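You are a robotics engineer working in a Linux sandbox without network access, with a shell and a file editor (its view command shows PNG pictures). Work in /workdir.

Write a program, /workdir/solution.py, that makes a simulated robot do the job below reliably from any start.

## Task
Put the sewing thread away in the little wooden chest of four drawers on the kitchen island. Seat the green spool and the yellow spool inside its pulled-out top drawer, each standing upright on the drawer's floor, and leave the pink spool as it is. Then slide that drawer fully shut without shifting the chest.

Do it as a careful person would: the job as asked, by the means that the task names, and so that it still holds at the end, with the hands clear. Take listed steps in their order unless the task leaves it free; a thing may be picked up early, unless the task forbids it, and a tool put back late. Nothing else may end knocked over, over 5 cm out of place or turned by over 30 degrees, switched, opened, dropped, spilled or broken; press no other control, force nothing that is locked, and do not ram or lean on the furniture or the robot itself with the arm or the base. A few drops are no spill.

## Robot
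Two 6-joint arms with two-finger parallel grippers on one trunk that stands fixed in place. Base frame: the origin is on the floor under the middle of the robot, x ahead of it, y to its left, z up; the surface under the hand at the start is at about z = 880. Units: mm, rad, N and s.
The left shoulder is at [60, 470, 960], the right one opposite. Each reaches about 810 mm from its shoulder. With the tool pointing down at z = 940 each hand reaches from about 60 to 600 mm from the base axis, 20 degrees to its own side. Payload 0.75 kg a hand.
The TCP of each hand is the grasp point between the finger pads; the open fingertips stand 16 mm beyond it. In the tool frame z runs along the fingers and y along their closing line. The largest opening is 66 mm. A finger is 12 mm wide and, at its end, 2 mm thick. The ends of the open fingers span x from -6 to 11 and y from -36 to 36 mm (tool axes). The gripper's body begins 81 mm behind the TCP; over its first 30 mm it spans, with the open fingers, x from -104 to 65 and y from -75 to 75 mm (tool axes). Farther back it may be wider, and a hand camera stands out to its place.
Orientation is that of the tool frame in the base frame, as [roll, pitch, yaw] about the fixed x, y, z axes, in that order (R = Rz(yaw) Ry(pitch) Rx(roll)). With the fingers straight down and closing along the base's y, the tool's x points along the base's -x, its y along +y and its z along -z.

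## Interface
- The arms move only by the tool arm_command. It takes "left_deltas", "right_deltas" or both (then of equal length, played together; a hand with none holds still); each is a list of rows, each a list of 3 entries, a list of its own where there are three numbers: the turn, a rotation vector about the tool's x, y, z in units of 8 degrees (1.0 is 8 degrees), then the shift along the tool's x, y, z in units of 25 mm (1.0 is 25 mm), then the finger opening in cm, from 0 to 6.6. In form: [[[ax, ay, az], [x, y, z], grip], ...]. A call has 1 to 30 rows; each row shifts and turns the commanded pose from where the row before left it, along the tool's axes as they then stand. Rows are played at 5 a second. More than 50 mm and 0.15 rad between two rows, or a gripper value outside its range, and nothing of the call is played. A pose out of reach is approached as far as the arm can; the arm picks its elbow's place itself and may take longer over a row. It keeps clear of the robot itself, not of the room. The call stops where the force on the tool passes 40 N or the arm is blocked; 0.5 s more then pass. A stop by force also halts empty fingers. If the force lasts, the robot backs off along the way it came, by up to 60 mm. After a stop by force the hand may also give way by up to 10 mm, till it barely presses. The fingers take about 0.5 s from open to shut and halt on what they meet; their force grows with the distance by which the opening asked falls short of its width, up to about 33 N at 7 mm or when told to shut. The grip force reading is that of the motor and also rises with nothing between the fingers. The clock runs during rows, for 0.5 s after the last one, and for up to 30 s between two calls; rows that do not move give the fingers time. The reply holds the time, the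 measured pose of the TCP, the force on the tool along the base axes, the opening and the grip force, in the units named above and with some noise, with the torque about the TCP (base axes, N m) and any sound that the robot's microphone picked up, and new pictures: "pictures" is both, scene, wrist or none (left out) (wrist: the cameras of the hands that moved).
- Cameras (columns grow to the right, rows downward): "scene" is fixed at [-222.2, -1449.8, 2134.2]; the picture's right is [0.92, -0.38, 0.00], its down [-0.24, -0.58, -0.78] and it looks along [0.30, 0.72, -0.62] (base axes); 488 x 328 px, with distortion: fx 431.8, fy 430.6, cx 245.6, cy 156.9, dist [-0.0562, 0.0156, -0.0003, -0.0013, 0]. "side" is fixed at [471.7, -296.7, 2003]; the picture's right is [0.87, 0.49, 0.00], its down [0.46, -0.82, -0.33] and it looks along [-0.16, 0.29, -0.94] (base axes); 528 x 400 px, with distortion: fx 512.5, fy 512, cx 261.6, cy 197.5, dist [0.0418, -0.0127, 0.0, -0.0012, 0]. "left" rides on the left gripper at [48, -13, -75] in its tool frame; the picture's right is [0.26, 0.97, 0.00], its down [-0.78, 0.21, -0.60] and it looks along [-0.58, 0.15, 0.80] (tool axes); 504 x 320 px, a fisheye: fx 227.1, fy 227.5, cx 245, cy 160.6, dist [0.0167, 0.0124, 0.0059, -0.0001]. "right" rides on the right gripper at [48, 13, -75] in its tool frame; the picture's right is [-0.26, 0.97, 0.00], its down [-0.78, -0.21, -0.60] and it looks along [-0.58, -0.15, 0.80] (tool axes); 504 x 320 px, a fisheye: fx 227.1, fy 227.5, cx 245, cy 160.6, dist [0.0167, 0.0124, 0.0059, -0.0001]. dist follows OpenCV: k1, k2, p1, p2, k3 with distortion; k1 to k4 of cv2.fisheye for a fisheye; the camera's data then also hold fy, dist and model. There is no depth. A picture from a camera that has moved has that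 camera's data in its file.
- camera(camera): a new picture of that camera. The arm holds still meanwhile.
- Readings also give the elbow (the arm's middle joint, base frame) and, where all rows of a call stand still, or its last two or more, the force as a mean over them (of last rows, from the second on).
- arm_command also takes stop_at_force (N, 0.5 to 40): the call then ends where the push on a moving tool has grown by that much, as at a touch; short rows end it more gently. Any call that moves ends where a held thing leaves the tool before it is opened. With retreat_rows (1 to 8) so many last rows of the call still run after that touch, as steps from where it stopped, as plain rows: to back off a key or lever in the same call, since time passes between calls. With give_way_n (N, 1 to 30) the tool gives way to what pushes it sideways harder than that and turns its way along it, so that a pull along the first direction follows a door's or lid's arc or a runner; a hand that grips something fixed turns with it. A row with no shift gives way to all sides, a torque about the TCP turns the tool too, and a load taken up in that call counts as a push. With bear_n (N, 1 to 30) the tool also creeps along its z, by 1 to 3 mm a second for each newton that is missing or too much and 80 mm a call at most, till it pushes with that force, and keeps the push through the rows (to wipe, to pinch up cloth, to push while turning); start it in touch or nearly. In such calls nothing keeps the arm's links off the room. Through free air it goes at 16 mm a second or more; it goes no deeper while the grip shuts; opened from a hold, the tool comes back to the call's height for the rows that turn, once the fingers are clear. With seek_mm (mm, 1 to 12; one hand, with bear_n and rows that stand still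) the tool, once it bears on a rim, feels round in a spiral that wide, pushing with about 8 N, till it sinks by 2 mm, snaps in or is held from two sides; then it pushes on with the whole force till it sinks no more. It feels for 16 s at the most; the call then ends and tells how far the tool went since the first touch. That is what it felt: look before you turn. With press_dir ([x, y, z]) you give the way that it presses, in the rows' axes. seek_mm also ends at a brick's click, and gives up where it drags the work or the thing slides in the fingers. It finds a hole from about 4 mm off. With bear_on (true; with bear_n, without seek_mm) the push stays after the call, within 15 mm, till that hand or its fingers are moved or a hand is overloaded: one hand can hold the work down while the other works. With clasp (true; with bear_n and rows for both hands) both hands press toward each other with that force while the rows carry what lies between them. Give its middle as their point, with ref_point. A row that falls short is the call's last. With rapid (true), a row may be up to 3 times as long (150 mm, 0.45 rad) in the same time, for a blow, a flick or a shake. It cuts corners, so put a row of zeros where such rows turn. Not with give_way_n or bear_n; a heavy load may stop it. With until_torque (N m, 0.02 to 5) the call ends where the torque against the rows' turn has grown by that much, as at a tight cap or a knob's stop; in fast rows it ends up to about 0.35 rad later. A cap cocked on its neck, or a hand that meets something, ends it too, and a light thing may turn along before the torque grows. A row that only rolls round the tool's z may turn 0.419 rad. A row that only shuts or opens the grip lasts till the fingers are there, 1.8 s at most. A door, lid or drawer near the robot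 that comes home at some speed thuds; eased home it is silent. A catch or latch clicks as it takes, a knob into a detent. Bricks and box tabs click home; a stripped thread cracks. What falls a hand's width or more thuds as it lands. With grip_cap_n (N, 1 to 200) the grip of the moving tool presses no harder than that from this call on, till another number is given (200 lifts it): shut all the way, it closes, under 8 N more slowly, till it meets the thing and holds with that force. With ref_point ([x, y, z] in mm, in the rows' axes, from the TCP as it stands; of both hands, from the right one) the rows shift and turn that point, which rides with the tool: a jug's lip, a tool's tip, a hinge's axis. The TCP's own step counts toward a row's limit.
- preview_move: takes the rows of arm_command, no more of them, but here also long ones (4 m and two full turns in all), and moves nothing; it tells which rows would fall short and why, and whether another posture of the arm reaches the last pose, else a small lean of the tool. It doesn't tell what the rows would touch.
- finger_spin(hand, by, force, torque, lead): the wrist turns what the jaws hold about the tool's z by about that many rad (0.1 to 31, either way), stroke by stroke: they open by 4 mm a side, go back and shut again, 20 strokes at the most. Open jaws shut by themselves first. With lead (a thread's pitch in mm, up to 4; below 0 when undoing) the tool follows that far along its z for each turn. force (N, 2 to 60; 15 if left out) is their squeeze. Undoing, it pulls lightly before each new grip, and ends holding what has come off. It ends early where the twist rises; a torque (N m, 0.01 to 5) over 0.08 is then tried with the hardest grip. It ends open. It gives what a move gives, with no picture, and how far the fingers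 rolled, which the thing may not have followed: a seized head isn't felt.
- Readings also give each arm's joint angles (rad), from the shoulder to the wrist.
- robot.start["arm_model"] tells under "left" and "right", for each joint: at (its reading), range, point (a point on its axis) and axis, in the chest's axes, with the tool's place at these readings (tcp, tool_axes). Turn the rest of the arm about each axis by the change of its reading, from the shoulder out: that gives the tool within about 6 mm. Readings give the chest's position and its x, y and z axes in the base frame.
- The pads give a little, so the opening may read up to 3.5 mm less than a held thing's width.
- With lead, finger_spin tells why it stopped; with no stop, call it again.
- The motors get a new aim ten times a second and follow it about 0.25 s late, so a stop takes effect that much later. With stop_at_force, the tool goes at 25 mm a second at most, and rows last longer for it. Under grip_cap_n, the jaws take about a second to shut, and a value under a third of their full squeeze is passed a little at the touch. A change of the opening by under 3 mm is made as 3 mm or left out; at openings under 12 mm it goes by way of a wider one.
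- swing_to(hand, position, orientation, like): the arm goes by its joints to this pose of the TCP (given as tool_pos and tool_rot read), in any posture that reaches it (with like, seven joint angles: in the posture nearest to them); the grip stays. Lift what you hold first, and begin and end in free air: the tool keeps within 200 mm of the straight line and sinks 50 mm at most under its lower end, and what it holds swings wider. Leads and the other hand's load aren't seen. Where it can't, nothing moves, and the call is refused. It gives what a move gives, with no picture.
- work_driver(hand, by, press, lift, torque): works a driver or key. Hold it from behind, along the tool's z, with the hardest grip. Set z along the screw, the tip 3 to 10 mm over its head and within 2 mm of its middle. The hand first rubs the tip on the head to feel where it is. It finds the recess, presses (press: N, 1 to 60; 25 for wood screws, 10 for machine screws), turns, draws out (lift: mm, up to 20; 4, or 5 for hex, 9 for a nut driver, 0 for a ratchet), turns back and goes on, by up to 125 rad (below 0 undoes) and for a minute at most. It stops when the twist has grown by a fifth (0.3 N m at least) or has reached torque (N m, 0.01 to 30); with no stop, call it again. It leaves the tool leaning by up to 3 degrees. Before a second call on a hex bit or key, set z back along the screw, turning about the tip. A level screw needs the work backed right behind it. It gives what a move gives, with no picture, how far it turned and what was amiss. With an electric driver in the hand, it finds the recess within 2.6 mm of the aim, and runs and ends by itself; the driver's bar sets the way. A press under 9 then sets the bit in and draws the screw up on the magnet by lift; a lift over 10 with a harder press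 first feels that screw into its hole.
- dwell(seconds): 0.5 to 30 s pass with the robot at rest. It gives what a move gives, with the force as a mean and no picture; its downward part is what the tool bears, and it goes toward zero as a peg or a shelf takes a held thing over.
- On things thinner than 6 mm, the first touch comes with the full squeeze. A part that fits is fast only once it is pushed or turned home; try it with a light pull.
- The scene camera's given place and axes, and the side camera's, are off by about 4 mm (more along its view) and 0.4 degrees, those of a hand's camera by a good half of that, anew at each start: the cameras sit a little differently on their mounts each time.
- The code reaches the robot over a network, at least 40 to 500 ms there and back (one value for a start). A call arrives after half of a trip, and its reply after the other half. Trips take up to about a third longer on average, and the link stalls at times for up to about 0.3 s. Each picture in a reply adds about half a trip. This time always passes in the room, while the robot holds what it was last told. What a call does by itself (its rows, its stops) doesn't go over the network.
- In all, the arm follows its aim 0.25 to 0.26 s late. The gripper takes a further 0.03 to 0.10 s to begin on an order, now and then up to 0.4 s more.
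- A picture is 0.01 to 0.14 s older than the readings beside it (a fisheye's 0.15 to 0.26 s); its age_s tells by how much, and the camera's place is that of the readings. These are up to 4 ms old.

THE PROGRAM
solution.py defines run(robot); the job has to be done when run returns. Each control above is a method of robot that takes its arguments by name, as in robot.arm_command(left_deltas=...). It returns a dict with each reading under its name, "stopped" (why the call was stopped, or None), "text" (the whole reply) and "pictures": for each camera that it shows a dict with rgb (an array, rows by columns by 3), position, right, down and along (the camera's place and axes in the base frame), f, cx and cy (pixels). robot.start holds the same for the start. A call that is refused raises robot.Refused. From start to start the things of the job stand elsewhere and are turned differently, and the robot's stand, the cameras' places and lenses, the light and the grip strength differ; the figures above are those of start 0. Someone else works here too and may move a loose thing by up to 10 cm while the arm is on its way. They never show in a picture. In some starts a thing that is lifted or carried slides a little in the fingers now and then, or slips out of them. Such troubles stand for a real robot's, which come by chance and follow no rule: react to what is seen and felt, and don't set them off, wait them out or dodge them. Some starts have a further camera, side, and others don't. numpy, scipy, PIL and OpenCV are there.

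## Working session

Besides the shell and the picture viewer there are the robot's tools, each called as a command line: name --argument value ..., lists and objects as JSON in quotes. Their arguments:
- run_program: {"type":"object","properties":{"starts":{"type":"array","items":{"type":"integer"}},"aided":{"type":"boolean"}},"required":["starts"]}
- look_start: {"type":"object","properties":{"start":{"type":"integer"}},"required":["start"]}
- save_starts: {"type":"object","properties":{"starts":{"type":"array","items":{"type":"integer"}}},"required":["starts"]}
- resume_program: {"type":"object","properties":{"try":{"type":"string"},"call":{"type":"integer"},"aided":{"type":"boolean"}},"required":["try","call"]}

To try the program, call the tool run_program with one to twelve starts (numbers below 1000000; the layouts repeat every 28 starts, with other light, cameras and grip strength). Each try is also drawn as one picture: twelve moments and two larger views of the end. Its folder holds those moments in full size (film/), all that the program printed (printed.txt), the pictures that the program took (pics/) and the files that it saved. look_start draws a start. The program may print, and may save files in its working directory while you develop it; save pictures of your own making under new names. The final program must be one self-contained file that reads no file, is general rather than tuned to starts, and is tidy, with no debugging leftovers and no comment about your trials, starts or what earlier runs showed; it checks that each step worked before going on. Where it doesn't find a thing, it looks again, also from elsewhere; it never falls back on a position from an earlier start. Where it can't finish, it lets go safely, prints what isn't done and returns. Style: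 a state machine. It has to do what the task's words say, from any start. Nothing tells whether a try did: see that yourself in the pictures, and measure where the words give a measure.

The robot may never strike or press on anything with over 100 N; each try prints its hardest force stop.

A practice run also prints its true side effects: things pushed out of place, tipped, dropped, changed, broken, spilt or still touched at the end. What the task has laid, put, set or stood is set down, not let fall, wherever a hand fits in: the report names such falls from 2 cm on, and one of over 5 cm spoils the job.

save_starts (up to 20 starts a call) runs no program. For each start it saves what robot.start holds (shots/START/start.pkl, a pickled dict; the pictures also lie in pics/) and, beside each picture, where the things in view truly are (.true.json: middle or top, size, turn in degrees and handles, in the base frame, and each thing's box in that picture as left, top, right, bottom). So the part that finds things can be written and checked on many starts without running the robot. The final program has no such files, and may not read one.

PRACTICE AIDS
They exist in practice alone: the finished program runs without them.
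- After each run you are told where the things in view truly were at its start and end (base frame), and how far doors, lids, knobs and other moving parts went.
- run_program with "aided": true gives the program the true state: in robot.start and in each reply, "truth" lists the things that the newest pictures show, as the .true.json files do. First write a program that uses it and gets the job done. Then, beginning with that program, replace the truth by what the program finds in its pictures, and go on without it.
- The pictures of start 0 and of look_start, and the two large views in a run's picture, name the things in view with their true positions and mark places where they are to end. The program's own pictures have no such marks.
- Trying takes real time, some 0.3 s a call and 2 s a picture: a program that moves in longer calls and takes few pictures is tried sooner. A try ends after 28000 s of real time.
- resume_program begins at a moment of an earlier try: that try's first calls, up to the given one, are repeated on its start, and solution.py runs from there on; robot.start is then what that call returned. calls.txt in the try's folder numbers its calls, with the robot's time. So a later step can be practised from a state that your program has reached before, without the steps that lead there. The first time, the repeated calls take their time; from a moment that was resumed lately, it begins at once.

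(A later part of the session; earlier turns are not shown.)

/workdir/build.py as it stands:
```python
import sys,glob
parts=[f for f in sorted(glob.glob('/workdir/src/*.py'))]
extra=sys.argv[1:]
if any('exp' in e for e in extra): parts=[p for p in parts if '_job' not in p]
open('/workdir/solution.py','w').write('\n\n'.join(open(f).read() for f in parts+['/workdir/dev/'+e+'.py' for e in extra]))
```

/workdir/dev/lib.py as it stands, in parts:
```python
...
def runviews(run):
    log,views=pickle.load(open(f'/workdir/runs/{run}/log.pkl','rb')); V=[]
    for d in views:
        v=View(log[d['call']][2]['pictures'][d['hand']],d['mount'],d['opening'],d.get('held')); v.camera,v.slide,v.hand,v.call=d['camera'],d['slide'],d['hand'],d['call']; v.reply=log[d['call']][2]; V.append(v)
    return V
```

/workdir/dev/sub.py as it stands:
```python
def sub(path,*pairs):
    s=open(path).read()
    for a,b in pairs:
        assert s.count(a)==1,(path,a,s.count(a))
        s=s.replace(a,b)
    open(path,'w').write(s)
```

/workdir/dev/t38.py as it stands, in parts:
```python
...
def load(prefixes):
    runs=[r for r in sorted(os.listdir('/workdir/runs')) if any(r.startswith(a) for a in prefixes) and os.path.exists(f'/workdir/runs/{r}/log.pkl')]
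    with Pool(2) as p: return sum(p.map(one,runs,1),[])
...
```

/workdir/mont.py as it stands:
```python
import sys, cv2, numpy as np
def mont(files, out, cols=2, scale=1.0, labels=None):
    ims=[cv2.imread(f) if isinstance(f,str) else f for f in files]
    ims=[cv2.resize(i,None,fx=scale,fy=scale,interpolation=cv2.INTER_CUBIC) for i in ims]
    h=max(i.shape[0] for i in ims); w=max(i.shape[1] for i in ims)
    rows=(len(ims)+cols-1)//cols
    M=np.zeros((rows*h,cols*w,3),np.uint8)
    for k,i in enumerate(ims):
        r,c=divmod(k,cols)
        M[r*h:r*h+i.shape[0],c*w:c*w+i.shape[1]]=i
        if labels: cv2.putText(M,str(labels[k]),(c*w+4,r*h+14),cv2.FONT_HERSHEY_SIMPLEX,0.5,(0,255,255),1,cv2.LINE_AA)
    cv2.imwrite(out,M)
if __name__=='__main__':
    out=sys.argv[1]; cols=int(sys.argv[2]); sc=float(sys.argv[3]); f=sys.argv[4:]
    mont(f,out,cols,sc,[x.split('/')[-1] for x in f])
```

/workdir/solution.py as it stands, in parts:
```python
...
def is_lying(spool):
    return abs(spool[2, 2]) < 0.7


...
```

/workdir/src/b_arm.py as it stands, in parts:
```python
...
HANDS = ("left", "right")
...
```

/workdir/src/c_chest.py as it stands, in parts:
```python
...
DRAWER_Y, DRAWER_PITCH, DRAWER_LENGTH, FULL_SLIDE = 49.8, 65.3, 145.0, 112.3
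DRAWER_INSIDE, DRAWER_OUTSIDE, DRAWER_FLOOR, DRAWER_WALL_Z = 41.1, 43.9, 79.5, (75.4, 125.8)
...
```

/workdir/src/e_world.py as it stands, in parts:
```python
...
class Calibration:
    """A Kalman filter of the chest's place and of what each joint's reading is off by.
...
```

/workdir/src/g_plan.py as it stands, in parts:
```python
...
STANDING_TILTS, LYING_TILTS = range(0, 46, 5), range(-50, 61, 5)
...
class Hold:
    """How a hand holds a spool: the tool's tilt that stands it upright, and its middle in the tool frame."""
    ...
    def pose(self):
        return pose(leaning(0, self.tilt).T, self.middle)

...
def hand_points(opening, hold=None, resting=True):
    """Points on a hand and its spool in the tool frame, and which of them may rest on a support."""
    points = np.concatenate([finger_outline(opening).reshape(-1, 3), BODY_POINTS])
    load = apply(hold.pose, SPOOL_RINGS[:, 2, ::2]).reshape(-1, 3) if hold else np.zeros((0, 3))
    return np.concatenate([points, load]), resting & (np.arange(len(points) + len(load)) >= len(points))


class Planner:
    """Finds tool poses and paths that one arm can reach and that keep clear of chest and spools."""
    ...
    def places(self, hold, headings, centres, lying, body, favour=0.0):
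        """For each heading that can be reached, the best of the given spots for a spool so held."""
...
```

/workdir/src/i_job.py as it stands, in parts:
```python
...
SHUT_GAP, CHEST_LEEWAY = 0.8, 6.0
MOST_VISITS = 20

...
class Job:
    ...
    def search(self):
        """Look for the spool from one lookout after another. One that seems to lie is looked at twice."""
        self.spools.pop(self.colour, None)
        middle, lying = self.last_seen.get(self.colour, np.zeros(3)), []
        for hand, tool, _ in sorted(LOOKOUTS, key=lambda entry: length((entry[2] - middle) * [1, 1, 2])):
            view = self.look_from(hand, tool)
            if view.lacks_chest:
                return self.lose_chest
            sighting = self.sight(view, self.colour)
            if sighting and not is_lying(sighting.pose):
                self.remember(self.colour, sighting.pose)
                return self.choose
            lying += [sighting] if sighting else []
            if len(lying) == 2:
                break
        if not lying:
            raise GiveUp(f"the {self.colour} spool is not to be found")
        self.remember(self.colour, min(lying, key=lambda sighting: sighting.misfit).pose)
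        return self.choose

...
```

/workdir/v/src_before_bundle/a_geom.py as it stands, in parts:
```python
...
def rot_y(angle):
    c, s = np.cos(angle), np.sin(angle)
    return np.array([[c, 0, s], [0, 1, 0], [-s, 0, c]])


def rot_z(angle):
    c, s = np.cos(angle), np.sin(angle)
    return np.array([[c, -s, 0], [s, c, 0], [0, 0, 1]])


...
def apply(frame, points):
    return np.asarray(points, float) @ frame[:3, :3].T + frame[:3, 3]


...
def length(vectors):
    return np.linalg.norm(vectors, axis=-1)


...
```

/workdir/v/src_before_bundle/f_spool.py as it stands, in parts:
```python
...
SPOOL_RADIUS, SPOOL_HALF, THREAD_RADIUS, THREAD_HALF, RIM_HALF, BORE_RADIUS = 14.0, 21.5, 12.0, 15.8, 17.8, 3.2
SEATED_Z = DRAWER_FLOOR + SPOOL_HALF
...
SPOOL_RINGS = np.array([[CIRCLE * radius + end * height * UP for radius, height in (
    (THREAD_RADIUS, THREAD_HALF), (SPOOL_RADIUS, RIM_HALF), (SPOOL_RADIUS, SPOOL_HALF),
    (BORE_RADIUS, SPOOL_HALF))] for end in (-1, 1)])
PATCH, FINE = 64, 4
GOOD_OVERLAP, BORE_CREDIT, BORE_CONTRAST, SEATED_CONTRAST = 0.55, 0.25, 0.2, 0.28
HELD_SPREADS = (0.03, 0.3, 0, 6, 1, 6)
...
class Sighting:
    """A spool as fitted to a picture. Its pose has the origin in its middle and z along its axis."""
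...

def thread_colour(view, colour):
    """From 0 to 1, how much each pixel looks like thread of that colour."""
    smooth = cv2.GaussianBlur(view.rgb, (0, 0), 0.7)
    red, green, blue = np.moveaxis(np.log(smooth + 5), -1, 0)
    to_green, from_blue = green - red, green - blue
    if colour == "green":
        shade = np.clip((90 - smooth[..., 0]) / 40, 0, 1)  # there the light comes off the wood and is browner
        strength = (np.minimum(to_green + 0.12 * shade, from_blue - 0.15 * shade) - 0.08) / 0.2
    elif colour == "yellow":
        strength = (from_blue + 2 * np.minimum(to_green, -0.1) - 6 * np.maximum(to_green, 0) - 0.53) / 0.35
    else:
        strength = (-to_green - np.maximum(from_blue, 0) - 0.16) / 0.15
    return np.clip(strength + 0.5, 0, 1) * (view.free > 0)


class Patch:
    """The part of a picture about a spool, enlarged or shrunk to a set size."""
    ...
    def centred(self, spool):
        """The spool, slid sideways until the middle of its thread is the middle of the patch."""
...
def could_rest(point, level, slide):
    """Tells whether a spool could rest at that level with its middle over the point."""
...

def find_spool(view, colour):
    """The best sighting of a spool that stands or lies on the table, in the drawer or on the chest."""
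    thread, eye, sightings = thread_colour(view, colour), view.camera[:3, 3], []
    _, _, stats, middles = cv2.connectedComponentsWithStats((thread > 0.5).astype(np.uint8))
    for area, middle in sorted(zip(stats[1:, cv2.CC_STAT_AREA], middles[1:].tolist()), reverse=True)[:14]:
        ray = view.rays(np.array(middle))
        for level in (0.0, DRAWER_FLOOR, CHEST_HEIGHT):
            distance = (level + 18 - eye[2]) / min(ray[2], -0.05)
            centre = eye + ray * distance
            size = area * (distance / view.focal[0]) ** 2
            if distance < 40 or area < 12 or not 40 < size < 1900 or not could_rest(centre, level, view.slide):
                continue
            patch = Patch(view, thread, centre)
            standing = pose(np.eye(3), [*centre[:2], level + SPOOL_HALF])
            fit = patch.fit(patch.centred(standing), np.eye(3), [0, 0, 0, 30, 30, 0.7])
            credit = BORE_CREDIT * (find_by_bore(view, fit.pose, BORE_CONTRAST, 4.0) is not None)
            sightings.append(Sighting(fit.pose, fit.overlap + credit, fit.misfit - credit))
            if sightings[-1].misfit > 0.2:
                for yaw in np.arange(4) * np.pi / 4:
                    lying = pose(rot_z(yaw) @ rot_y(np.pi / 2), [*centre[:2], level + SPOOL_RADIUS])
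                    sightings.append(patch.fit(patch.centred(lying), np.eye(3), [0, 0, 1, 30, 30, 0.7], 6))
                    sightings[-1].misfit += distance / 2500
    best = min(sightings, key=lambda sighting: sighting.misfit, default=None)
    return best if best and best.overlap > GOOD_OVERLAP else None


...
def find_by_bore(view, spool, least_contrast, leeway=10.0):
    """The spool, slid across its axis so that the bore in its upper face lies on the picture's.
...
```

```bash
cd /workdir; cat dev/t38.py; cat dev/drop.py; cat dev/hook.py; ls v/hyp_*; ls runs
```

```text
# all hypotheses of the finder per view, to tune the choice between standing and lying
import lib,os
from lib import *
from reg import spools_of
from multiprocessing import Pool
def hyps(view,colour):
    thread, eye, out = thread_colour(view, colour), view.camera[:3, 3], []
    _, _, stats, middles = cv2.connectedComponentsWithStats((thread > 0.5).astype(np.uint8))
    for area, middle in sorted(zip(stats[1:, cv2.CC_STAT_AREA], middles[1:].tolist()), reverse=True)[:14]:
        ray = view.rays(np.array(middle))
        for level in (0.0, DRAWER_FLOOR, CHEST_HEIGHT):
            distance = (level + 18 - eye[2]) / min(ray[2], -0.05); centre = eye + ray * distance; size = area * (distance / view.focal[0]) ** 2
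            if distance < 40 or area < 12 or not 40 < size < 1900 or not could_rest(centre, level, view.slide): continue
            patch = Patch(view, thread, centre); standing = pose(np.eye(3), [*centre[:2], level + SPOOL_HALF])
            fit = patch.fit(patch.centred(standing), np.eye(3), [0, 0, 0, 30, 30, 0.7])
            b=max([0]+[c for c in(.1,.15,.2,.3) if find_by_bore(view, fit.pose, c, 4.0) is not None])
            top=fit.pose[:3,3]+SPOOL_HALF*UP; vis=bool(look_up(view.backdrop,view.project(view.camera,top))) and cast_rays(chest_boxes(view.slide),eye,unit(top-eye)[None])[0][0]>length(top-eye)-3
            out.append(dict(p=fit.pose,ov=fit.overlap,mis=fit.misfit,bore=b,vis=vis,d=distance,slope=-unit(top-eye)[2],lying=False))
            if fit.misfit-.25*(b>=.2)>0.1:
                for yaw in np.arange(4) * np.pi / 4:
                    lying = pose(rot_z(yaw) @ rot_y(np.pi / 2), [*centre[:2], level + SPOOL_RADIUS]); f=patch.fit(patch.centred(lying), np.eye(3), [0, 0, 1, 30, 30, 0.7], 6)
                    out.append(dict(p=f.pose,ov=f.overlap,mis=f.misfit,d=distance,lying=True))
    return out
def one(run):
    f=f'/workdir/v/hyp_{run}.pkl'
    if os.path.exists(f): return pickle.load(open(f,'rb'))
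    V=runviews(run); log,D=pickle.load(open(f'/workdir/runs/{run}/log.pkl','rb')); out=[]
    for i,v in enumerate(V):
        if D[i]['state'] not in('survey','search','reach','grasp','verify','inspect') or i>45: continue
        S=spools_of(log,v.call)
        if len(S)<3: continue
        for (c,t),col in zip(S,('green','yellow')):
            if D[i]['held'] is not None and D[i]['colour']==col: continue
            out.append((run,i,D[i]['state'],col,c,t,v.camera[:3,3],hyps(v,col)))
    pickle.dump(out,open(f,'wb')); return out
def load(prefixes):
    runs=[r for r in sorted(os.listdir('/workdir/runs')) if any(r.startswith(a) for a in prefixes) and os.path.exists(f'/workdir/runs/{r}/log.pkl')]
    with Pool(2) as p: return sum(p.map(one,runs,1),[])
if __name__=='__main__':
    R=load(sys.argv[1:])
    for run,i,st,col,c,t,eye,H in R:
        S=[h for h in H if not h['lying'] and length(h['p'][:3,3]-c)<25]; L=[h for h in H if h['lying'] and length(h['p'][:3,3]-c)<25]
        if not S: continue
        s=min(S,key=lambda h:h['mis']); l=min(L,key=lambda h:h['mis'],default=None)
        if (t>45 or s['bore']<.2) and max(s['ov'],l['ov'] if l else 0)>.55 and s['d']<420 and not(run=='016_start2027' and i>9) and not(run=='016_start2016' and i>24):
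            print(run[9:],i,st[:3],col[0],'LIE' if t>45 else 'std','d%d sl%.2f'%(s['d'],s['slope']),'S %.2f %.2f b%.2f %s'%(s['ov'],s['mis'],s['bore'],'vis' if s['vis'] else 'hid'),'L %.2f %.2f'%(l['ov'],l['mis']) if l else '')
# development: lets a carried spool fall once, to practise the recovery
_follow2=Arm.follow
_DROP={}
def _fd(arm,path,pace):
    job=arm.robot.job
    if not _DROP:
        rng=np.random.default_rng(int(abs(arm.robot.start['left_ft_force'][0]*1000+arm.robot.start['pictures']['left']['rgb'].sum())))
        _DROP.update(n=int(rng.choice(DROP_AT)),colour=str(rng.choice(DROP_COLOURS)),share=rng.uniform(*DROP_SHARE),seen=0,done=False); _p('DROP PLAN',_DROP)
    if job.hold and arm is job.arm and job.colour==_DROP['colour'] and not _DROP['done']:
        _DROP['seen']+=1
        if _DROP['seen']==_DROP['n']:
            _DROP['done']=True
            _follow2(arm,path[:max(1,int(len(path)*_DROP['share']))],pace)
            arm.command([row(np.eye(4),40.)]*3+[row(np.eye(4),arm.grip)]*2); _p('DROPPED',arm.tool[:3,3])
            raise Stopped('slipped')
    _follow2(arm,path,pace)
Arm.follow=_fd
DROP_AT,DROP_COLOURS,DROP_SHARE=(2,3),('green','yellow'),(0.1,0.9)
# development wrapper: logs every call and draws what was fitted
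import pickle
np.set_printoptions(precision=1, suppress=True, linewidth=170)
_LINES=[]
def _p(*a): _LINES.append(' '.join(str(x) for x in a))
class _Logged:
    def __init__(s,robot): s.robot=robot; s.start=robot.start; s.Refused=robot.Refused; s.log=[('start',{},robot.start)]; s.ims=[]; s.last=robot.start; s.views=[]; s.states=[]
    def __getattr__(s,name):
        f=getattr(s.robot,name)
        def call(**kw):
            r=f(**kw); s.log.append((name,kw,r))
            if 'left_tool_pos' in r: s.last=r
            if r.get('stopped'): _p('STOP',len(s.log)-1,r['stopped'])
            if 'sound' in r.get('text',''): _p('SOUND',len(s.log)-1,[l for l in r['text'].split('\n') if 'sound' in l])
            return r
        return call
    def note(s,v,arm,held):
        im=cv2.resize(v.rgb.astype(np.uint8)[...,::-1],None,fx=2,fy=2,interpolation=cv2.INTER_CUBIC)
        e=visible_edges(v.slide,v.camera[:3,3]); px,al,no=v.edge_pixels(v.camera,e); k=look_up(v.backdrop,px)>0; m=0
        if k.any():
            off,h=v.nearest_steps(px[k],al[k],(no*e.coarseness[:,None])[k],2); good=(abs(off)<.9)&(h>.04); m=good.sum()
            for u,g in zip(px[k],good): cv2.circle(im,tuple(np.round(u*2+.5).astype(int)),2,(0,255,0) if g else (0,0,255),-1)
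        cv2.putText(im,'c%d %s'%(len(s.log)-1,s.states[-1] if s.states else ''),(8,620),0,1.1,(0,255,255),2)
        tr=''; t=s.log[-1][2].get('truth')
        if t:
            c=[x for x in s.start['truth'] if 'sewing chest' in x['name']][0]['centre']; o=np.array([c[0]-80,c[1],880])
            tr=' '.join('%s%s'%((np.array(x['centre'])-o).astype(int).tolist(),'t%d'%x['tilt'] if x['tilt'] else '') for x in t if 'spool' in x['name'] and 'centre' in x).replace(', ',',')+''.join(' slide %.1f'%x['now'] for x in t if x['name']=='thread drawer' and 'now' in x and x['now']<111.5)+''.join(' CHEST %s'%(np.array(x['centre'])-c) for x in t if 'sewing chest' in x['name'] and np.any(np.array(x['centre'])!=c))
        _p(' v%d c%d %s %s %d/%d s%.1f'%(len(s.ims),len(s.log)-1,arm.hand[0],'ok' if v.shows_chest else 'LACK' if v.lacks_chest else 'no',m,k.sum(),v.slide),tr)
        v.im=im; s.ims.append(im); s.views.append(dict(call=len(s.log)-1,hand=arm.hand,mount=v.mount,camera=v.camera,slide=v.slide,opening=v.opening,held=held,state=s.states[-1] if s.states else '',colour=s.job.colour))
def _draw(v,P,col=(255,0,0)):
    for ring in (v.project(v.camera,apply(P,SPOOL_RINGS[:,[2,3]]))).reshape(-1,24,2):
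        cv2.polylines(v.im,[np.round((ring*2+.5)*16).astype(np.int32)],True,col,1,cv2.LINE_AA,4)
_look=Arm.look
def _l(arm,held=None):
    v=_look(arm,held); arm.robot.note(v,arm,held); return v
Arm.look=_l
_fs=find_spool
def find_spool(v,c):
    s=_fs(v,c)
    if s: _draw(v,s.pose); _p('    ',c,s.pose[:3,3],'LYING %s'%s.pose[:2,2] if is_lying(s.pose) else '','%.2f %.2f'%(s.overlap,s.misfit))
    return s
_fh=find_held_spool
def find_held_spool(v,c,e):
    s=_fh(v,c,e)
    if s:
        _draw(v,s.pose); H=inverse(v.camera@inverse(v.mount))@s.pose
        _p('     held',s.pose[:3,3],'t%.0f'%np.degrees(np.arccos(s.pose[2,2])),'in tool',H[:3,3],'%.0f'%np.degrees(np.arctan2(-H[0,2],-H[2,2])),'%.2f %.2f'%(s.overlap,s.misfit),'op',v.opening)
    else: _p('     held NONE op',v.opening)
    return s
_fb=find_by_bore
def find_by_bore(v,P,c,*a,**k):
    r=_fb(v,P,c,*a,**k); m=0
    if a: return r
    if r is not None:
        _draw(v,r,(0,255,255)); m=max(x for x in np.arange(0.1,1.2,.1) if x<c or _fb(v,P,x,**k) is not None)
    _p('     bore',P[:3,3],'NONE' if r is None else '-> %s c%.1f'%(r[:3,3]-P[:3,3],m))
    return r
_follow=Arm.follow
def _f(arm,path,pace):
    _follow(arm,path,pace); d=difference(arm.tool,path[-1]); _p('       move c%d'%(len(arm.robot.log)-1),arm.hand[0],path[-1][:3,3].round(),'err',d[3:],'%.1f'%np.degrees(length(d[:3])))
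Arm.follow=_f
def _wrap(name):
    f=getattr(Job,name)
    def g(job):
        job.robot.states.append(name); _p('==',name,job.colour or '','c%d'%(len(job.robot.log)-1)); r=f(job)
        if name=='reach' and job.plan: P=job.plan; _p('   plan',P.hand,'tilt',P.hold.tilt,'h%.0f'%P.take.heading,'room %.1f'%P.take.room,P.staging,'worth %.1f'%P.worth)
        if name=='carry': P=job.place; _p('   place h',P.heading,P.centre,'room %.1f'%P.room,'spare %.0f'%job.planner().spare_reach(job.place_pose()))
        return r
    g.__name__=name; setattr(Job,name,g)
for _n in 'survey lose_chest choose work_drawer search reach grasp miss carry set_down release verify inspect meet_drawer push ease_home withdraw recover give_up finish'.split(): _wrap(_n)
def run(robot):
    L=_Logged(robot); L.job=Job(L)
    try: L.job.run()
    finally:
        for _,_,r in L.log:
            for k in ('scene','side'): r.get('pictures',{}).pop(k,None)
        pickle.dump((L.log,L.views),open('log.pkl','wb')); open('trace.txt','w').write('\n'.join(_LINES)+'\n')
        for i,im in enumerate(L.ims): cv2.imwrite('fit%02d.jpg'%i,im)
        print(' '.join(s[:4] for s in L.states if s!='choose'))
v/hyp_012_start40.pkl
v/hyp_012_start41.pkl
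v/hyp_012_start42.pkl
v/hyp_012_start43.pkl
v/hyp_012_start44.pkl
v/hyp_012_start45.pkl
v/hyp_012_start46.pkl
v/hyp_012_start47.pkl
v/hyp_013_start1028.pkl
v/hyp_013_start1029.pkl
v/hyp_013_start1030.pkl
v/hyp_013_start1031.pkl
v/hyp_013_start1032.pkl
v/hyp_013_start1033.pkl
v/hyp_013_start1034.pkl
v/hyp_013_start1035.pkl
v/hyp_016_start2016.pkl
v/hyp_016_start2019.pkl
v/hyp_016_start2021.pkl
v/hyp_016_start2027.pkl
003_start1
004_start6
005_start11
005_start12
005_start14
005_start19
005_start25
005_start26
006_start11
007_start11
008_start11
008_start12
009_start11
010_start0
010_start1
010_start2
010_start5
011_start10
011_start3
011_start4
011_start5
011_start6
011_start7
011_start8
011_start9
012_start40
012_start41
012_start42
012_start43
012_start44
012_start45
012_start46
012_start47
013_start1028
013_start1029
013_start1030
013_start1031
013_start1032
013_start1033
013_start1034
013_start1035
014_start1030
015_start1017
015_start1024
015_start1031
016_start2016
016_start2019
016_start2021
016_start2027
```

```bash
cd /workdir/dev; export OMP_NUM_THREADS=1 OPENBLAS_NUM_THREADS=1; cat > t39.py <<'EOF'
from t38 import *
R=load(['012','013','016'])
def decide(H,pen,credit,trig):
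    c=[]
    S=[h for h in H if not h['lying']]
    # group: lying hyps follow their standing one
    last=None
    for h in H:
        if not h['lying']:
            cr=credit(h); last=h; c.append((h['mis']-cr,h['ov']+cr,h)); ok=trig(h,cr)
        elif ok: c.append((h['mis']+pen(h,last),h['ov'],h))
    b=min(c,key=lambda x:x[0],default=None)
    return b[2] if b and b[1]>.55 else None
def ev(name,pen,credit,trig,show=False):
    n=Counter()
    for run,i,st,col,c,t,eye,H in R:
        if (run=='016_start2027' and i>9) or (run=='016_start2016' and i>24): rep=True
        else: rep=False
        h=decide(H,pen,credit,trig)
        if h is None or length(h['p'][:3,3]-eye)>420: k='none'
        elif length(h['p'][:3,3]-c)>25: k='FAR'
        else: k='lie' if h['lying'] else 'std'
        if rep: continue
        n[('LIE' if t>45 else 'STD')+'->'+k]+=1
        if show and ((t>45 and k=='std') or (t<=45 and k=='lie') or k=='FAR'): print('   ',run,i,st,col,k,'d%d'%h['d'],'%.2f %.2f'%(h['ov'],h['mis']),h.get('bore'),h['p'][:3,3].round(),c.round())
    print(name,dict(sorted(n.items())))
cr=lambda h:.25*(h['bore']>=.2)
ev('now',lambda h,s:h['d']/2500,cr,lambda h,c:h['mis']-c>.2,True)
for p in (.04,.06,.08,.1): ev('const %g'%p,lambda h,s:p,cr,lambda h,c:h['mis']-c>.2,p==.06)
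for p in (.04,.06,.08): ev('const %g trig .1'%p,lambda h,s:p,cr,lambda h,c:h['mis']-c>.1,p==.06)
for p in (.04,.06,.08): ev('const %g credit.15'%p,lambda h,s:p,lambda h:.15*(h['bore']>=.2),lambda h,c:h['mis']-c>.1,p==.06)
EOF
python3 t39.py
```

```text
    012_start44 4 reach green FAR d136 0.88 0.14 0.3 [  25. -235.   21.] [  19. -200.   21.]
    012_start45 14 reach yellow FAR d173 0.90 0.10 0 [ 37. 180.  21.] [ 72. 188.  21.]
    013_start1028 4 reach green FAR d129 0.84 0.17 0.3 [ -79. -142.   21.] [ -57. -124.   21.]
    013_start1030 15 reach yellow FAR d145 0.83 0.17 0.3 [-106.  108.   21.] [-95.  61.  21.]
    016_start2016 4 reach green FAR d131 0.89 0.13 0.3 [  67. -166.   21.] [  58. -211.   21.]
    016_start2016 14 search green std d411 0.73 0.29 0 [ 156. -139.   21.] [ 145. -135.   14.]
    016_start2016 15 reach green std d140 0.47 0.55 0.3 [ 144. -133.   22.] [ 145. -135.   14.]
    016_start2016 16 reach green std d127 0.57 0.44 0.3 [ 142. -131.   22.] [ 145. -135.   14.]
    016_start2016 19 search green std d407 0.76 0.24 0 [ 155. -124.   21.] [ 143. -121.   14.]
    016_start2016 21 search green std d407 0.77 0.23 0 [ 153. -124.   22.] [ 143. -121.   14.]
    016_start2016 24 search green std d413 0.74 0.26 0 [ 154. -124.   21.] [ 143. -121.   14.]
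now {'LIE->lie': 13, 'LIE->none': 3, 'LIE->std': 6, 'STD->FAR': 5, 'STD->none': 324, 'STD->std': 284}
const 0.04 {'LIE->lie': 16, 'LIE->none': 3, 'LIE->std': 3, 'STD->FAR': 5, 'STD->lie': 1, 'STD->none': 324, 'STD->std': 283}
    012_start44 4 reach green FAR d136 0.88 0.14 0.3 [  25. -235.   21.] [  19. -200.   21.]
    012_start45 14 reach yellow FAR d173 0.90 0.10 0 [ 37. 180.  21.] [ 72. 188.  21.]
    013_start1028 4 reach green FAR d129 0.84 0.17 0.3 [ -79. -142.   21.] [ -57. -124.   21.]
    013_start1030 15 reach yellow FAR d145 0.83 0.17 0.3 [-106.  108.   21.] [-95.  61.  21.]
    013_start1031 14 verify yellow lie d326 0.82 0.18 None [ 32. 224.  14.] [ 39. 228.  21.]
    016_start2016 4 reach green FAR d131 0.89 0.13 0.3 [  67. -166.   21.] [  58. -211.   21.]
    016_start2016 15 reach green std d140 0.47 0.55 0.3 [ 144. -133.   22.] [ 145. -135.   14.]
    016_start2016 16 reach green std d127 0.57 0.44 0.3 [ 142. -131.   22.] [ 145. -135.   14.]
    016_start2016 19 search green std d407 0.76 0.24 0 [ 155. -124.   21.] [ 143. -121.   14.]
    016_start2016 21 search green std d407 0.77 0.23 0 [ 153. -124.   22.] [ 143. -121.   14.]
    016_start2016 24 search green std d413 0.74 0.26 0 [ 154. -124.   21.] [ 143. -121.   14.]
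const 0.06 {'LIE->lie': 14, 'LIE->none': 3, 'LIE->std': 5, 'STD->FAR': 5, 'STD->lie': 1, 'STD->none': 324, 'STD->std': 283}
const 0.08 {'LIE->lie': 14, 'LIE->none': 3, 'LIE->std': 5, 'STD->FAR': 5, 'STD->lie': 1, 'STD->none': 324, 'STD->std': 283}
const 0.1 {'LIE->lie': 14, 'LIE->none': 3, 'LIE->std': 5, 'STD->FAR': 5, 'STD->none': 324, 'STD->std': 284}
const 0.04 trig .1 {'LIE->lie': 16, 'LIE->none': 3, 'LIE->std': 3, 'STD->FAR': 5, 'STD->lie': 1, 'STD->none': 324, 'STD->std': 283}
    012_start44 4 reach green FAR d136 0.88 0.14 0.3 [  25. -235.   21.] [  19. -200.   21.]
    012_start45 14 reach yellow FAR d173 0.90 0.10 0 [ 37. 180.  21.] [ 72. 188.  21.]
    013_start1028 4 reach green FAR d129 0.84 0.17 0.3 [ -79. -142.   21.] [ -57. -124.   21.]
    013_start1030 15 reach yellow FAR d145 0.83 0.17 0.3 [-106.  108.   21.] [-95.  61.  21.]
    013_start1031 14 verify yellow lie d326 0.82 0.18 None [ 32. 224.  14.] [ 39. 228.  21.]
    016_start2016 4 reach green FAR d131 0.89 0.13 0.3 [  67. -166.   21.] [  58. -211.   21.]
    016_start2016 15 reach green std d140 0.47 0.55 0.3 [ 144. -133.   22.] [ 145. -135.   14.]
    016_start2016 16 reach green std d127 0.57 0.44 0.3 [ 142. -131.   22.] [ 145. -135.   14.]
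    016_start2016 19 search green std d407 0.76 0.24 0 [ 155. -124.   21.] [ 143. -121.   14.]
    016_start2016 21 search green std d407 0.77 0.23 0 [ 153. -124.   22.] [ 143. -121.   14.]
    016_start2016 24 search green std d413 0.74 0.26 0 [ 154. -124.   21.] [ 143. -121.   14.]
const 0.06 trig .1 {'LIE->lie': 14, 'LIE->none': 3, 'LIE->std': 5, 'STD->FAR': 5, 'STD->lie': 1, 'STD->none': 324, 'STD->std': 283}
const 0.08 trig .1 {'LIE->lie': 14, 'LIE->none': 3, 'LIE->std': 5, 'STD->FAR': 5, 'STD->lie': 1, 'STD->none': 324, 'STD->std': 283}
const 0.04 credit.15 {'LIE->lie': 16, 'LIE->none': 3, 'LIE->std': 3, 'STD->FAR': 5, 'STD->lie': 1, 'STD->none': 330, 'STD->std': 277}
    012_start44 4 reach green FAR d136 0.88 0.14 0.3 [  25. -235.   21.] [  19. -200.   21.]
    012_start45 14 reach yellow FAR d173 0.90 0.10 0 [ 37. 180.  21.] [ 72. 188.  21.]
    013_start1028 4 reach green FAR d129 0.84 0.17 0.3 [ -79. -142.   21.] [ -57. -124.   21.]
    013_start1030 15 reach yellow FAR d145 0.83 0.17 0.3 [-106.  108.   21.] [-95.  61.  21.]
    013_start1031 14 verify yellow lie d326 0.82 0.18 None [ 32. 224.  14.] [ 39. 228.  21.]
    016_start2016 4 reach green FAR d131 0.89 0.13 0.3 [  67. -166.   21.] [  58. -211.   21.]
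    016_start2016 16 reach green std d127 0.57 0.44 0.3 [ 142. -131.   22.] [ 145. -135.   14.]
    016_start2016 19 search green std d407 0.76 0.24 0 [ 155. -124.   21.] [ 143. -121.   14.]
    016_start2016 21 search green std d407 0.77 0.23 0 [ 153. -124.   22.] [ 143. -121.   14.]
    016_start2016 24 search green std d413 0.74 0.26 0 [ 154. -124.   21.] [ 143. -121.   14.]
const 0.06 credit.15 {'LIE->lie': 15, 'LIE->none': 3, 'LIE->std': 4, 'STD->FAR': 5, 'STD->lie': 1, 'STD->none': 330, 'STD->std': 277}
const 0.08 credit.15 {'LIE->lie': 15, 'LIE->none': 3, 'LIE->std': 4, 'STD->FAR': 5, 'STD->lie': 1, 'STD->none': 330, 'STD->std': 277}
```

```bash
cd /workdir/dev; export OMP_NUM_THREADS=1 OPENBLAS_NUM_THREADS=1; python3 - <<'EOF'
s=open('t39.py').read()
s=s[:s.index("ev('now'")].replace(" or k=='FAR'","")+'''
for p in (.05,.07,.1):
  for ct in (0,.06,.1):
    ev('const %g table credit %g'%(p,ct),lambda h,s:p,lambda h:(.25 if 90<h['p'][2,3]<110 else ct)*(h['bore']>=.2),lambda h,c:h['mis']-c>.2,p==.07 and ct==.1)
'''
open('t40.py','w').write(s)
EOF
python3 t40.py; python3 t38.py 016 | grep LIE
```

```text
const 0.05 table credit 0 {'LIE->lie': 16, 'LIE->none': 3, 'LIE->std': 3, 'STD->FAR': 6, 'STD->lie': 1, 'STD->none': 332, 'STD->std': 274}
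const 0.05 table credit 0.06 {'LIE->lie': 16, 'LIE->none': 3, 'LIE->std': 3, 'STD->FAR': 6, 'STD->lie': 1, 'STD->none': 329, 'STD->std': 277}
const 0.05 table credit 0.1 {'LIE->lie': 15, 'LIE->none': 3, 'LIE->std': 4, 'STD->FAR': 5, 'STD->lie': 1, 'STD->none': 327, 'STD->std': 280}
const 0.07 table credit 0 {'LIE->lie': 16, 'LIE->none': 3, 'LIE->std': 3, 'STD->FAR': 6, 'STD->lie': 1, 'STD->none': 332, 'STD->std': 274}
const 0.07 table credit 0.06 {'LIE->lie': 16, 'LIE->none': 3, 'LIE->std': 3, 'STD->FAR': 5, 'STD->lie': 1, 'STD->none': 329, 'STD->std': 278}
    013_start1031 14 verify yellow lie d326 0.82 0.18 None [ 32. 224.  14.] [ 39. 228.  21.]
    016_start2016 16 reach green std d127 0.57 0.44 0.3 [ 142. -131.   22.] [ 145. -135.   14.]
    016_start2016 19 search green std d407 0.76 0.24 0 [ 155. -124.   21.] [ 143. -121.   14.]
    016_start2016 21 search green std d407 0.77 0.23 0 [ 153. -124.   22.] [ 143. -121.   14.]
    016_start2016 24 search green std d413 0.74 0.26 0 [ 154. -124.   21.] [ 143. -121.   14.]
const 0.07 table credit 0.1 {'LIE->lie': 15, 'LIE->none': 3, 'LIE->std': 4, 'STD->FAR': 5, 'STD->lie': 1, 'STD->none': 327, 'STD->std': 280}
const 0.1 table credit 0 {'LIE->lie': 16, 'LIE->none': 3, 'LIE->std': 3, 'STD->FAR': 6, 'STD->none': 332, 'STD->std': 275}
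const 0.1 table credit 0.06 {'LIE->lie': 15, 'LIE->none': 3, 'LIE->std': 4, 'STD->FAR': 5, 'STD->none': 329, 'STD->std': 279}
const 0.1 table credit 0.1 {'LIE->lie': 15, 'LIE->none': 3, 'LIE->std': 4, 'STD->FAR': 5, 'STD->none': 327, 'STD->std': 281}
2016 10 sea g LIE d339 sl0.72 S 0.59 0.43 b0.00 vis L 0.87 0.13
2016 12 sea g LIE d411 sl0.52 S 0.70 0.31 b0.00 vis L 0.90 0.12
2016 13 sea g LIE d338 sl0.72 S 0.60 0.42 b0.00 vis L 0.88 0.12
2016 14 sea g LIE d411 sl0.53 S 0.73 0.29 b0.00 vis L 0.87 0.14
2016 15 rea g LIE d140 sl0.77 S 0.47 0.55 b0.30 vis L 0.76 0.24
2016 16 rea g LIE d127 sl0.73 S 0.57 0.44 b0.30 vis L 0.71 0.30
2016 18 sea g LIE d345 sl0.71 S 0.55 0.46 b0.00 vis L 0.78 0.23
2016 19 sea g LIE d407 sl0.52 S 0.76 0.24 b0.00 vis L 0.80 0.22
2016 20 sea g LIE d349 sl0.70 S 0.55 0.47 b0.00 vis L 0.78 0.23
2016 21 sea g LIE d407 sl0.52 S 0.77 0.23 b0.00 vis L 0.81 0.20
2016 23 sea g LIE d340 sl0.70 S 0.57 0.44 b0.00 vis L 0.78 0.23
2016 24 sea g LIE d413 sl0.53 S 0.74 0.26 b0.00 vis L 0.81 0.21
2021 7 sea g LIE d292 sl0.76 S 0.61 0.42 b0.00 vis L 0.90 0.10
2021 8 sea g LIE d312 sl0.81 S 0.50 0.53 b0.00 vis L 0.89 0.11
2021 9 rea g LIE d136 sl0.93 S 0.16 0.88 b0.00 vis L 0.87 0.13
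2021 10 gra g LIE d89 sl0.84 S 0.29 0.77 b0.00 vis L 0.87 0.13
2027 7 sea g LIE d220 sl0.62 S 0.69 0.33 b0.00 vis L 0.90 0.10
2027 8 sea g LIE d210 sl0.69 S 0.65 0.37 b0.00 vis L 0.90 0.11
2027 9 sea g LIE d199 sl0.71 S 0.61 0.40 b0.00 vis L 0.91 0.10
```

```bash
cd /workdir/dev; export OMP_NUM_THREADS=1 OPENBLAS_NUM_THREADS=1; python3 - <<'EOF'
s=open('t39.py').read()
s=s[:s.index("ev('now'")].replace("h['ov']+cr,h","h['ov']+.25*(h['bore']>=.2),h")+'''
for p in (.1,):
  for ct in (0,.03):
    ev('const %g table credit %g'%(p,ct),lambda h,s:p,lambda h:(.25 if 90<h['p'][2,3]<110 else ct)*(h['bore']>=.2),lambda h,c:h['mis']-c>.2,True)
'''
open('t40.py','w').write(s)
EOF
python3 t40.py
```

```text
    012_start44 4 reach green FAR d136 0.88 0.14 0.3 [  25. -235.   21.] [  19. -200.   21.]
    012_start45 14 reach yellow FAR d173 0.90 0.10 0 [ 37. 180.  21.] [ 72. 188.  21.]
    013_start1028 4 reach green FAR d129 0.84 0.17 0.3 [ -79. -142.   21.] [ -57. -124.   21.]
    013_start1029 5 search green FAR d371 0.68 0.32 None [ 214. -167.   14.] [  46. -253.   21.]
    013_start1030 15 reach yellow FAR d145 0.83 0.17 0.3 [-106.  108.   21.] [-95.  61.  21.]
    016_start2016 4 reach green FAR d131 0.89 0.13 0.3 [  67. -166.   21.] [  58. -211.   21.]
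    016_start2016 19 search green std d407 0.76 0.24 0 [ 155. -124.   21.] [ 143. -121.   14.]
    016_start2016 21 search green std d407 0.77 0.23 0 [ 153. -124.   22.] [ 143. -121.   14.]
    016_start2016 24 search green std d413 0.74 0.26 0 [ 154. -124.   21.] [ 143. -121.   14.]
const 0.1 table credit 0 {'LIE->lie': 16, 'LIE->none': 3, 'LIE->std': 3, 'STD->FAR': 6, 'STD->none': 324, 'STD->std': 283}
    012_start44 4 reach green FAR d136 0.88 0.14 0.3 [  25. -235.   21.] [  19. -200.   21.]
    012_start45 14 reach yellow FAR d173 0.90 0.10 0 [ 37. 180.  21.] [ 72. 188.  21.]
    013_start1028 4 reach green FAR d129 0.84 0.17 0.3 [ -79. -142.   21.] [ -57. -124.   21.]
    013_start1030 15 reach yellow FAR d145 0.83 0.17 0.3 [-106.  108.   21.] [-95.  61.  21.]
    016_start2016 4 reach green FAR d131 0.89 0.13 0.3 [  67. -166.   21.] [  58. -211.   21.]
    016_start2016 19 search green std d407 0.76 0.24 0 [ 155. -124.   21.] [ 143. -121.   14.]
    016_start2016 21 search green std d407 0.77 0.23 0 [ 153. -124.   22.] [ 143. -121.   14.]
    016_start2016 24 search green std d413 0.74 0.26 0 [ 154. -124.   21.] [ 143. -121.   14.]
const 0.1 table credit 0.03 {'LIE->lie': 16, 'LIE->none': 3, 'LIE->std': 3, 'STD->FAR': 5, 'STD->none': 324, 'STD->std': 284}
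```

```bash
cd /workdir/dev; cat t37.py; cat t36.py; cat lib.py | head -40
```

```text
from t36 import *
import t36
base=[(t,11,8,44) for t in range(0,46,5)]
ext=[(t,11,8,44) for t in range(0,61,5)]
ext2=[(t,11,8,39) for t in range(0,61,5)]
with Pool(2) as p: R=p.map(rooms,[((470,-50),f,s) for s in(15,112) for f in(base,ext,ext2)],1)
for M in(R[:3],R[3:]):
    for i in range(len(XS)-1,-1,-1):
        if -130<XS[i]<-20: print('%4d '%XS[i]+'  '.join(''.join(' ' if blocked(XS[i],y) else '.' if r>=9 else '#' if r<3 else str(int(r)) for y,r in list(zip(YS,m[i]))[::-1][5:-5]) for m in M))
# map of the best room for a standing spool on the table
import lib
from lib import *
from multiprocessing import Pool
XS,YS=np.arange(-150,171,10),np.arange(-190,191,10)
def rooms(a):
    o,fam,slide=a; C=Calibration(); C.state[:2]=o; C.state[4]=slide
    G=np.array([[x,y,SPOOL_HALF] for x in XS for y in YS]); best=np.full(len(G),-1.)
    for hand in HANDS:
        P=Planner(C,hand,[])
        for tilt,above,padz,op in fam:
            hold=Hold(tilt,np.array([3.5,0,padz])-above*leaning(0,tilt)[2]); body=hand_points(op)
            for h in range(-120,121,10):
                T=np.tile(hold.tool(h,np.zeros(3)),(len(G),1,1)); T[:,:3,3]+=G
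                k=np.nonzero((P.spare_reach(T)>0)&(best<9))[0]
                if len(k)==0: continue
                r=np.concatenate([P.room(T[c],body) for c in np.array_split(k,len(k)//20+1)])
                for i,x in zip(k,r):
                    if x>best[i] and x>2 and P.reaches(T[i]): best[i]=x
    return best.reshape(len(XS),len(YS))
def blocked(x,y):
    return (-22<x<175 and abs(y)<120) or any(np.hypot(x+24,y-s*50)<22 for s in(-1,1))
def show(Ms):
    for i in range(len(XS)-1,-1,-1):
        if -10<XS[i]<160 and XS[i]%30: continue
        print('%4d '%XS[i]+'  '.join(''.join(' ' if blocked(XS[i],y) else '.' if r>=9 else '#' if r<3 else str(int(r)) for y,r in list(zip(YS,M[i]))[::-1]) for M in Ms))
if __name__=='__main__':
    base=[(t,11,8,44) for t in range(0,46,5)]
    ext=base+[(t,a,11,38) for t,a in((0,11),(10,11),(20,11),(30,11),(40,11),(50,11),(55,11),(60,11),(50,0),(55,0),(45,0),(45,-8),(50,-8))]
    with Pool(2) as p: R=p.map(rooms,[((420,0),base,112),((420,0),ext,112),((470,-50),base,112),((470,-50),ext,112)],1)
    pickle.dump(R,open('/workdir/v/maps.pkl','wb')); show(R[:2]); show(R[2:])
import glob, sys, pickle, json, time
sys.path[:0]=['/workdir','/workdir/dev']
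for _f in sorted(glob.glob('/workdir/src/*.py')): exec(compile(open(_f).read(),_f,'exec'))
np.set_printoptions(precision=2, suppress=True, linewidth=170)
from mont import mont
def read_tool(r,h): return pose(Rotation.from_euler('xyz',r[h+'_tool_rot']).as_matrix(), r[h+'_tool_pos'])
def campose(p): return pose(np.c_[p['right'],p['down'],p['along']],p['position'])
def draw(v,s=2,cam=None,slide=112):
    im=cv2.resize(v.rgb.astype(np.uint8)[...,::-1],None,fx=s,fy=s,interpolation=cv2.INTER_CUBIC)
    fr=cv2.resize(v.free,None,fx=s,fy=s); im[cv2.morphologyEx(fr,cv2.MORPH_GRADIENT,np.ones((2,2),np.uint8))>0]=(255,0,255)
    cam=v.camera if cam is None else cam
    if cam is not None:
        e=visible_edges(slide,cam[:3,3]); px,al,no=v.edge_pixels(cam,e); k=look_up(v.backdrop,px)>0
        off,h=v.nearest_steps(px[k],al[k],(no*e.coarseness[:,None])[k],2)
        for u,g in zip(px[k],(abs(off)<.9)&(h>.04)): cv2.circle(im,tuple(np.round((u+.5)*s-.5).astype(int)),1,(0,255,0) if g else (0,0,255),-1)
    return im
def draw_spool(im,v,P,s,col=(255,0,0)):
    for ring in (v.project(v.camera,apply(P,SPOOL_RINGS[:,[2,3]]))).reshape(-1,24,2):
        cv2.polylines(im,[np.round(((ring+.5)*s-.5)*16).astype(np.int32)],True,col,1,cv2.LINE_AA,4)
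    return im
def loadviews():
    V=[]
    for d in pickle.load(open('/workdir/v/views.pkl','rb')):
        v=View.__new__(View); v.__dict__=d; v.slide=112.; V.append(v)
    return V
def runviews(run):
    log,views=pickle.load(open(f'/workdir/runs/{run}/log.pkl','rb')); V=[]
    for d in views:
        v=View(log[d['call']][2]['pictures'][d['hand']],d['mount'],d['opening'],d.get('held')); v.camera,v.slide,v.hand,v.call=d['camera'],d['slide'],d['hand'],d['call']; v.reply=log[d['call']][2]; V.append(v)
    return V
```

```bash
cd /workdir; export OMP_NUM_THREADS=1 OPENBLAS_NUM_THREADS=1; python3 - <<'EOF'
import sys; sys.path.insert(0,'dev')
from sub import sub
sub('src/f_spool.py',
('GOOD_OVERLAP, BORE_CREDIT, BORE_CONTRAST, SEATED_CONTRAST = 0.55, 0.25, 0.2, 0.28',
 'GOOD_OVERLAP, BORE_CREDIT, LYING_DOUBT = 0.55, 0.25, 0.1\nBORE_CONTRAST, SEATED_CONTRAST = 0.2, 0.28'),
('''def find_spool(view, colour):''','''def fit_resting_spool(patch, spot, level):
    """A spool that stands near that spot and level or, if that explains the patch far better, lies there."""
    start = pose(np.eye(3), [*spot, level + SPOOL_HALF])
    standing = patch.fit(patch.centred(start), np.eye(3), [0, 0, 0, 30, 30, 0.7])
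    credit = BORE_CREDIT * (find_by_bore(patch.view, standing.pose, BORE_CONTRAST, 4.0) is not None)
    to_beat = standing.misfit - LYING_DOUBT - (credit if level == DRAWER_FLOOR else 0)
    if to_beat > 0.1:
        starts = [pose(rot_z(yaw) @ rot_y(np.pi / 2), [*spot, level + SPOOL_RADIUS]) for yaw in np.arange(4) * np.pi / 4]
        lying = best_fit(patch.fit(patch.centred(start), np.eye(3), [0, 0, 1, 30, 30, 0.7], 6) for start in starts)
        if lying.misfit < to_beat:
            return Sighting(lying.pose, lying.overlap, lying.misfit + LYING_DOUBT)
    return Sighting(standing.pose, standing.overlap + credit, standing.misfit - credit)


def find_spool(view, colour):'''),
('''            if distance < 40 or area < 12 or not 40 < size < 1900 or not could_rest(centre, level, view.slide):
                continue
            patch = Patch(view, thread, centre)
            standing = pose(np.eye(3), [*centre[:2], level + SPOOL_HALF])
            fit = patch.fit(patch.centred(standing), np.eye(3), [0, 0, 0, 30, 30, 0.7])
            credit = BORE_CREDIT * (find_by_bore(view, fit.pose, BORE_CONTRAST, 4.0) is not None)
            sightings.append(Sighting(fit.pose, fit.overlap + credit, fit.misfit - credit))
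            if sightings[-1].misfit > 0.2:
                for yaw in np.arange(4) * np.pi / 4:
                    lying = pose(rot_z(yaw) @ rot_y(np.pi / 2), [*centre[:2], level + SPOOL_RADIUS])
                    sightings.append(patch.fit(patch.centred(lying), np.eye(3), [0, 0, 1, 30, 30, 0.7], 6))
                    sightings[-1].misfit += distance / 2500
    best = min(sightings, key=lambda sighting: sighting.misfit, default=None)
''','''            if distance > 40 and area >= 12 and 40 < size < 1900 and could_rest(centre, level, view.slide):
                sightings.append(fit_resting_spool(Patch(view, thread, centre), centre[:2], level))
    best = best_fit(sightings)
'''),
('''def thread_colour(view, colour):''','''def best_fit(sightings):
    return min(sightings, key=lambda sighting: sighting.misfit, default=None)


def thread_colour(view, colour):'''))
sub('src/i_job.py',('min(lying, key=lambda sighting: sighting.misfit).pose','best_fit(lying).pose'))
EOF
cat > dev/t41.py <<'EOF'
# lying spools in the drawer: share that can be grasped
from lib import *
from multiprocessing import Pool
rng=np.random.default_rng(0); cases=[]
pink=pose(np.eye(3),[1,58,SEATED_Z])
while len(cases)<60:
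    yaw=rng.uniform(0,np.pi); P=pose(rot_z(yaw)@rot_y(np.pi/2),[rng.uniform(-110,0),rng.uniform(9,91),DRAWER_FLOOR+14])
    pts=apply(P,SPOOL_RINGS[:,2]).reshape(-1,3)
    if pts[:,0].min()>-109.5 and abs(pts[:,1]-DRAWER_Y).max()<DRAWER_INSIDE and length(pts[:,:2]-[1,58]).min()>14 and length(P[:2,3]-[1,58])>28: cases.append((P,(rng.choice([420,470]),rng.choice([-50,0,50]))))
def f(a):
    (P,o),(op,devs,padz)=a; C=Calibration(); C.state[:2]=o; best=0; bt=None; body=hand_points(op)
    for hand in HANDS:
        pl=Planner(C,hand,[pink]); along=np.degrees(np.arctan2(P[1,2],P[0,2]))
        for tilt in LYING_TILTS:
            hold=Hold(tilt-np.copysign(90,tilt),np.array([3.5,0,padz]))
            r=pl.places(hold,[along+s+d for s in(0,180) for d in devs],[P[:3,3]],True,body)
            if r and r.room>best: best=r.room
    return best
if __name__=='__main__':
    for v in((44,(0,),8),(36,(0,),8),(33,(0,),8),(40,(-15,0,15),8),(36,(-15,0,15),8),(36,(-15,0,15),12),(36,(-25,-12,0,12,25),12)):
        with Pool(2) as p: R=np.array(p.map(f,[(c,v) for c in cases]))
        print(v,(R>3).mean(),(R>6).mean())
EOF
cd dev; python3 t41.py
```

```text
(44, (0,), 8) 0.05 0.0
(36, (0,), 8) 0.1 0.0
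(33, (0,), 8) 0.11666666666666667 0.0
(40, (-15, 0, 15), 8) 0.05 0.0
(36, (-15, 0, 15), 8) 0.2 0.0
(36, (-15, 0, 15), 12) 0.25 0.05
(36, (-25, -12, 0, 12, 25), 12) 0.2833333333333333 0.1
```

```bash
cd /workdir; sed -i 's/^MOST_VISITS = 20/MOST_VISITS = 30/' src/i_job.py; python3 build.py hook; python3 -c "import ast;ast.parse(open('solution.py').read())"; cd dev; export OMP_NUM_THREADS=1 OPENBLAS_NUM_THREADS=1; python3 - <<'EOF'
from lib import *
V=runviews('016_start2016')
for i in (1,4,10,12,14,15,16,18,19):
    s=find_spool(V[i],'green'); print(i, s and (s.pose[:3,3],is_lying(s.pose),round(s.overlap,2),round(s.misfit,2)))
EOF
```

```text
1 None
4 (array([  67.07, -166.41,   21.48]), np.False_, np.float32(1.14), np.float32(-0.12))
10 (array([ 145.54, -137.26,   14.11]), np.True_, np.float32(0.87), np.float32(0.23))
12 (array([ 144.69, -136.06,   14.01]), np.True_, np.float32(0.9), np.float32(0.22))
14 (array([ 145.69, -137.18,   14.05]), np.True_, np.float32(0.87), np.float32(0.24))
15 (array([ 144.85, -135.83,   13.94]), np.True_, np.float32(0.76), np.float32(0.34))
16 (array([ 140.91, -137.5 ,   13.78]), np.True_, np.float32(0.71), np.float32(0.4))
18 (array([ 142.03, -128.83,   14.03]), np.True_, np.float32(0.78), np.float32(0.33))
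19 (array([ 154.51, -124.24,   21.45]), np.False_, np.float32(0.76), np.float32(0.24))
```

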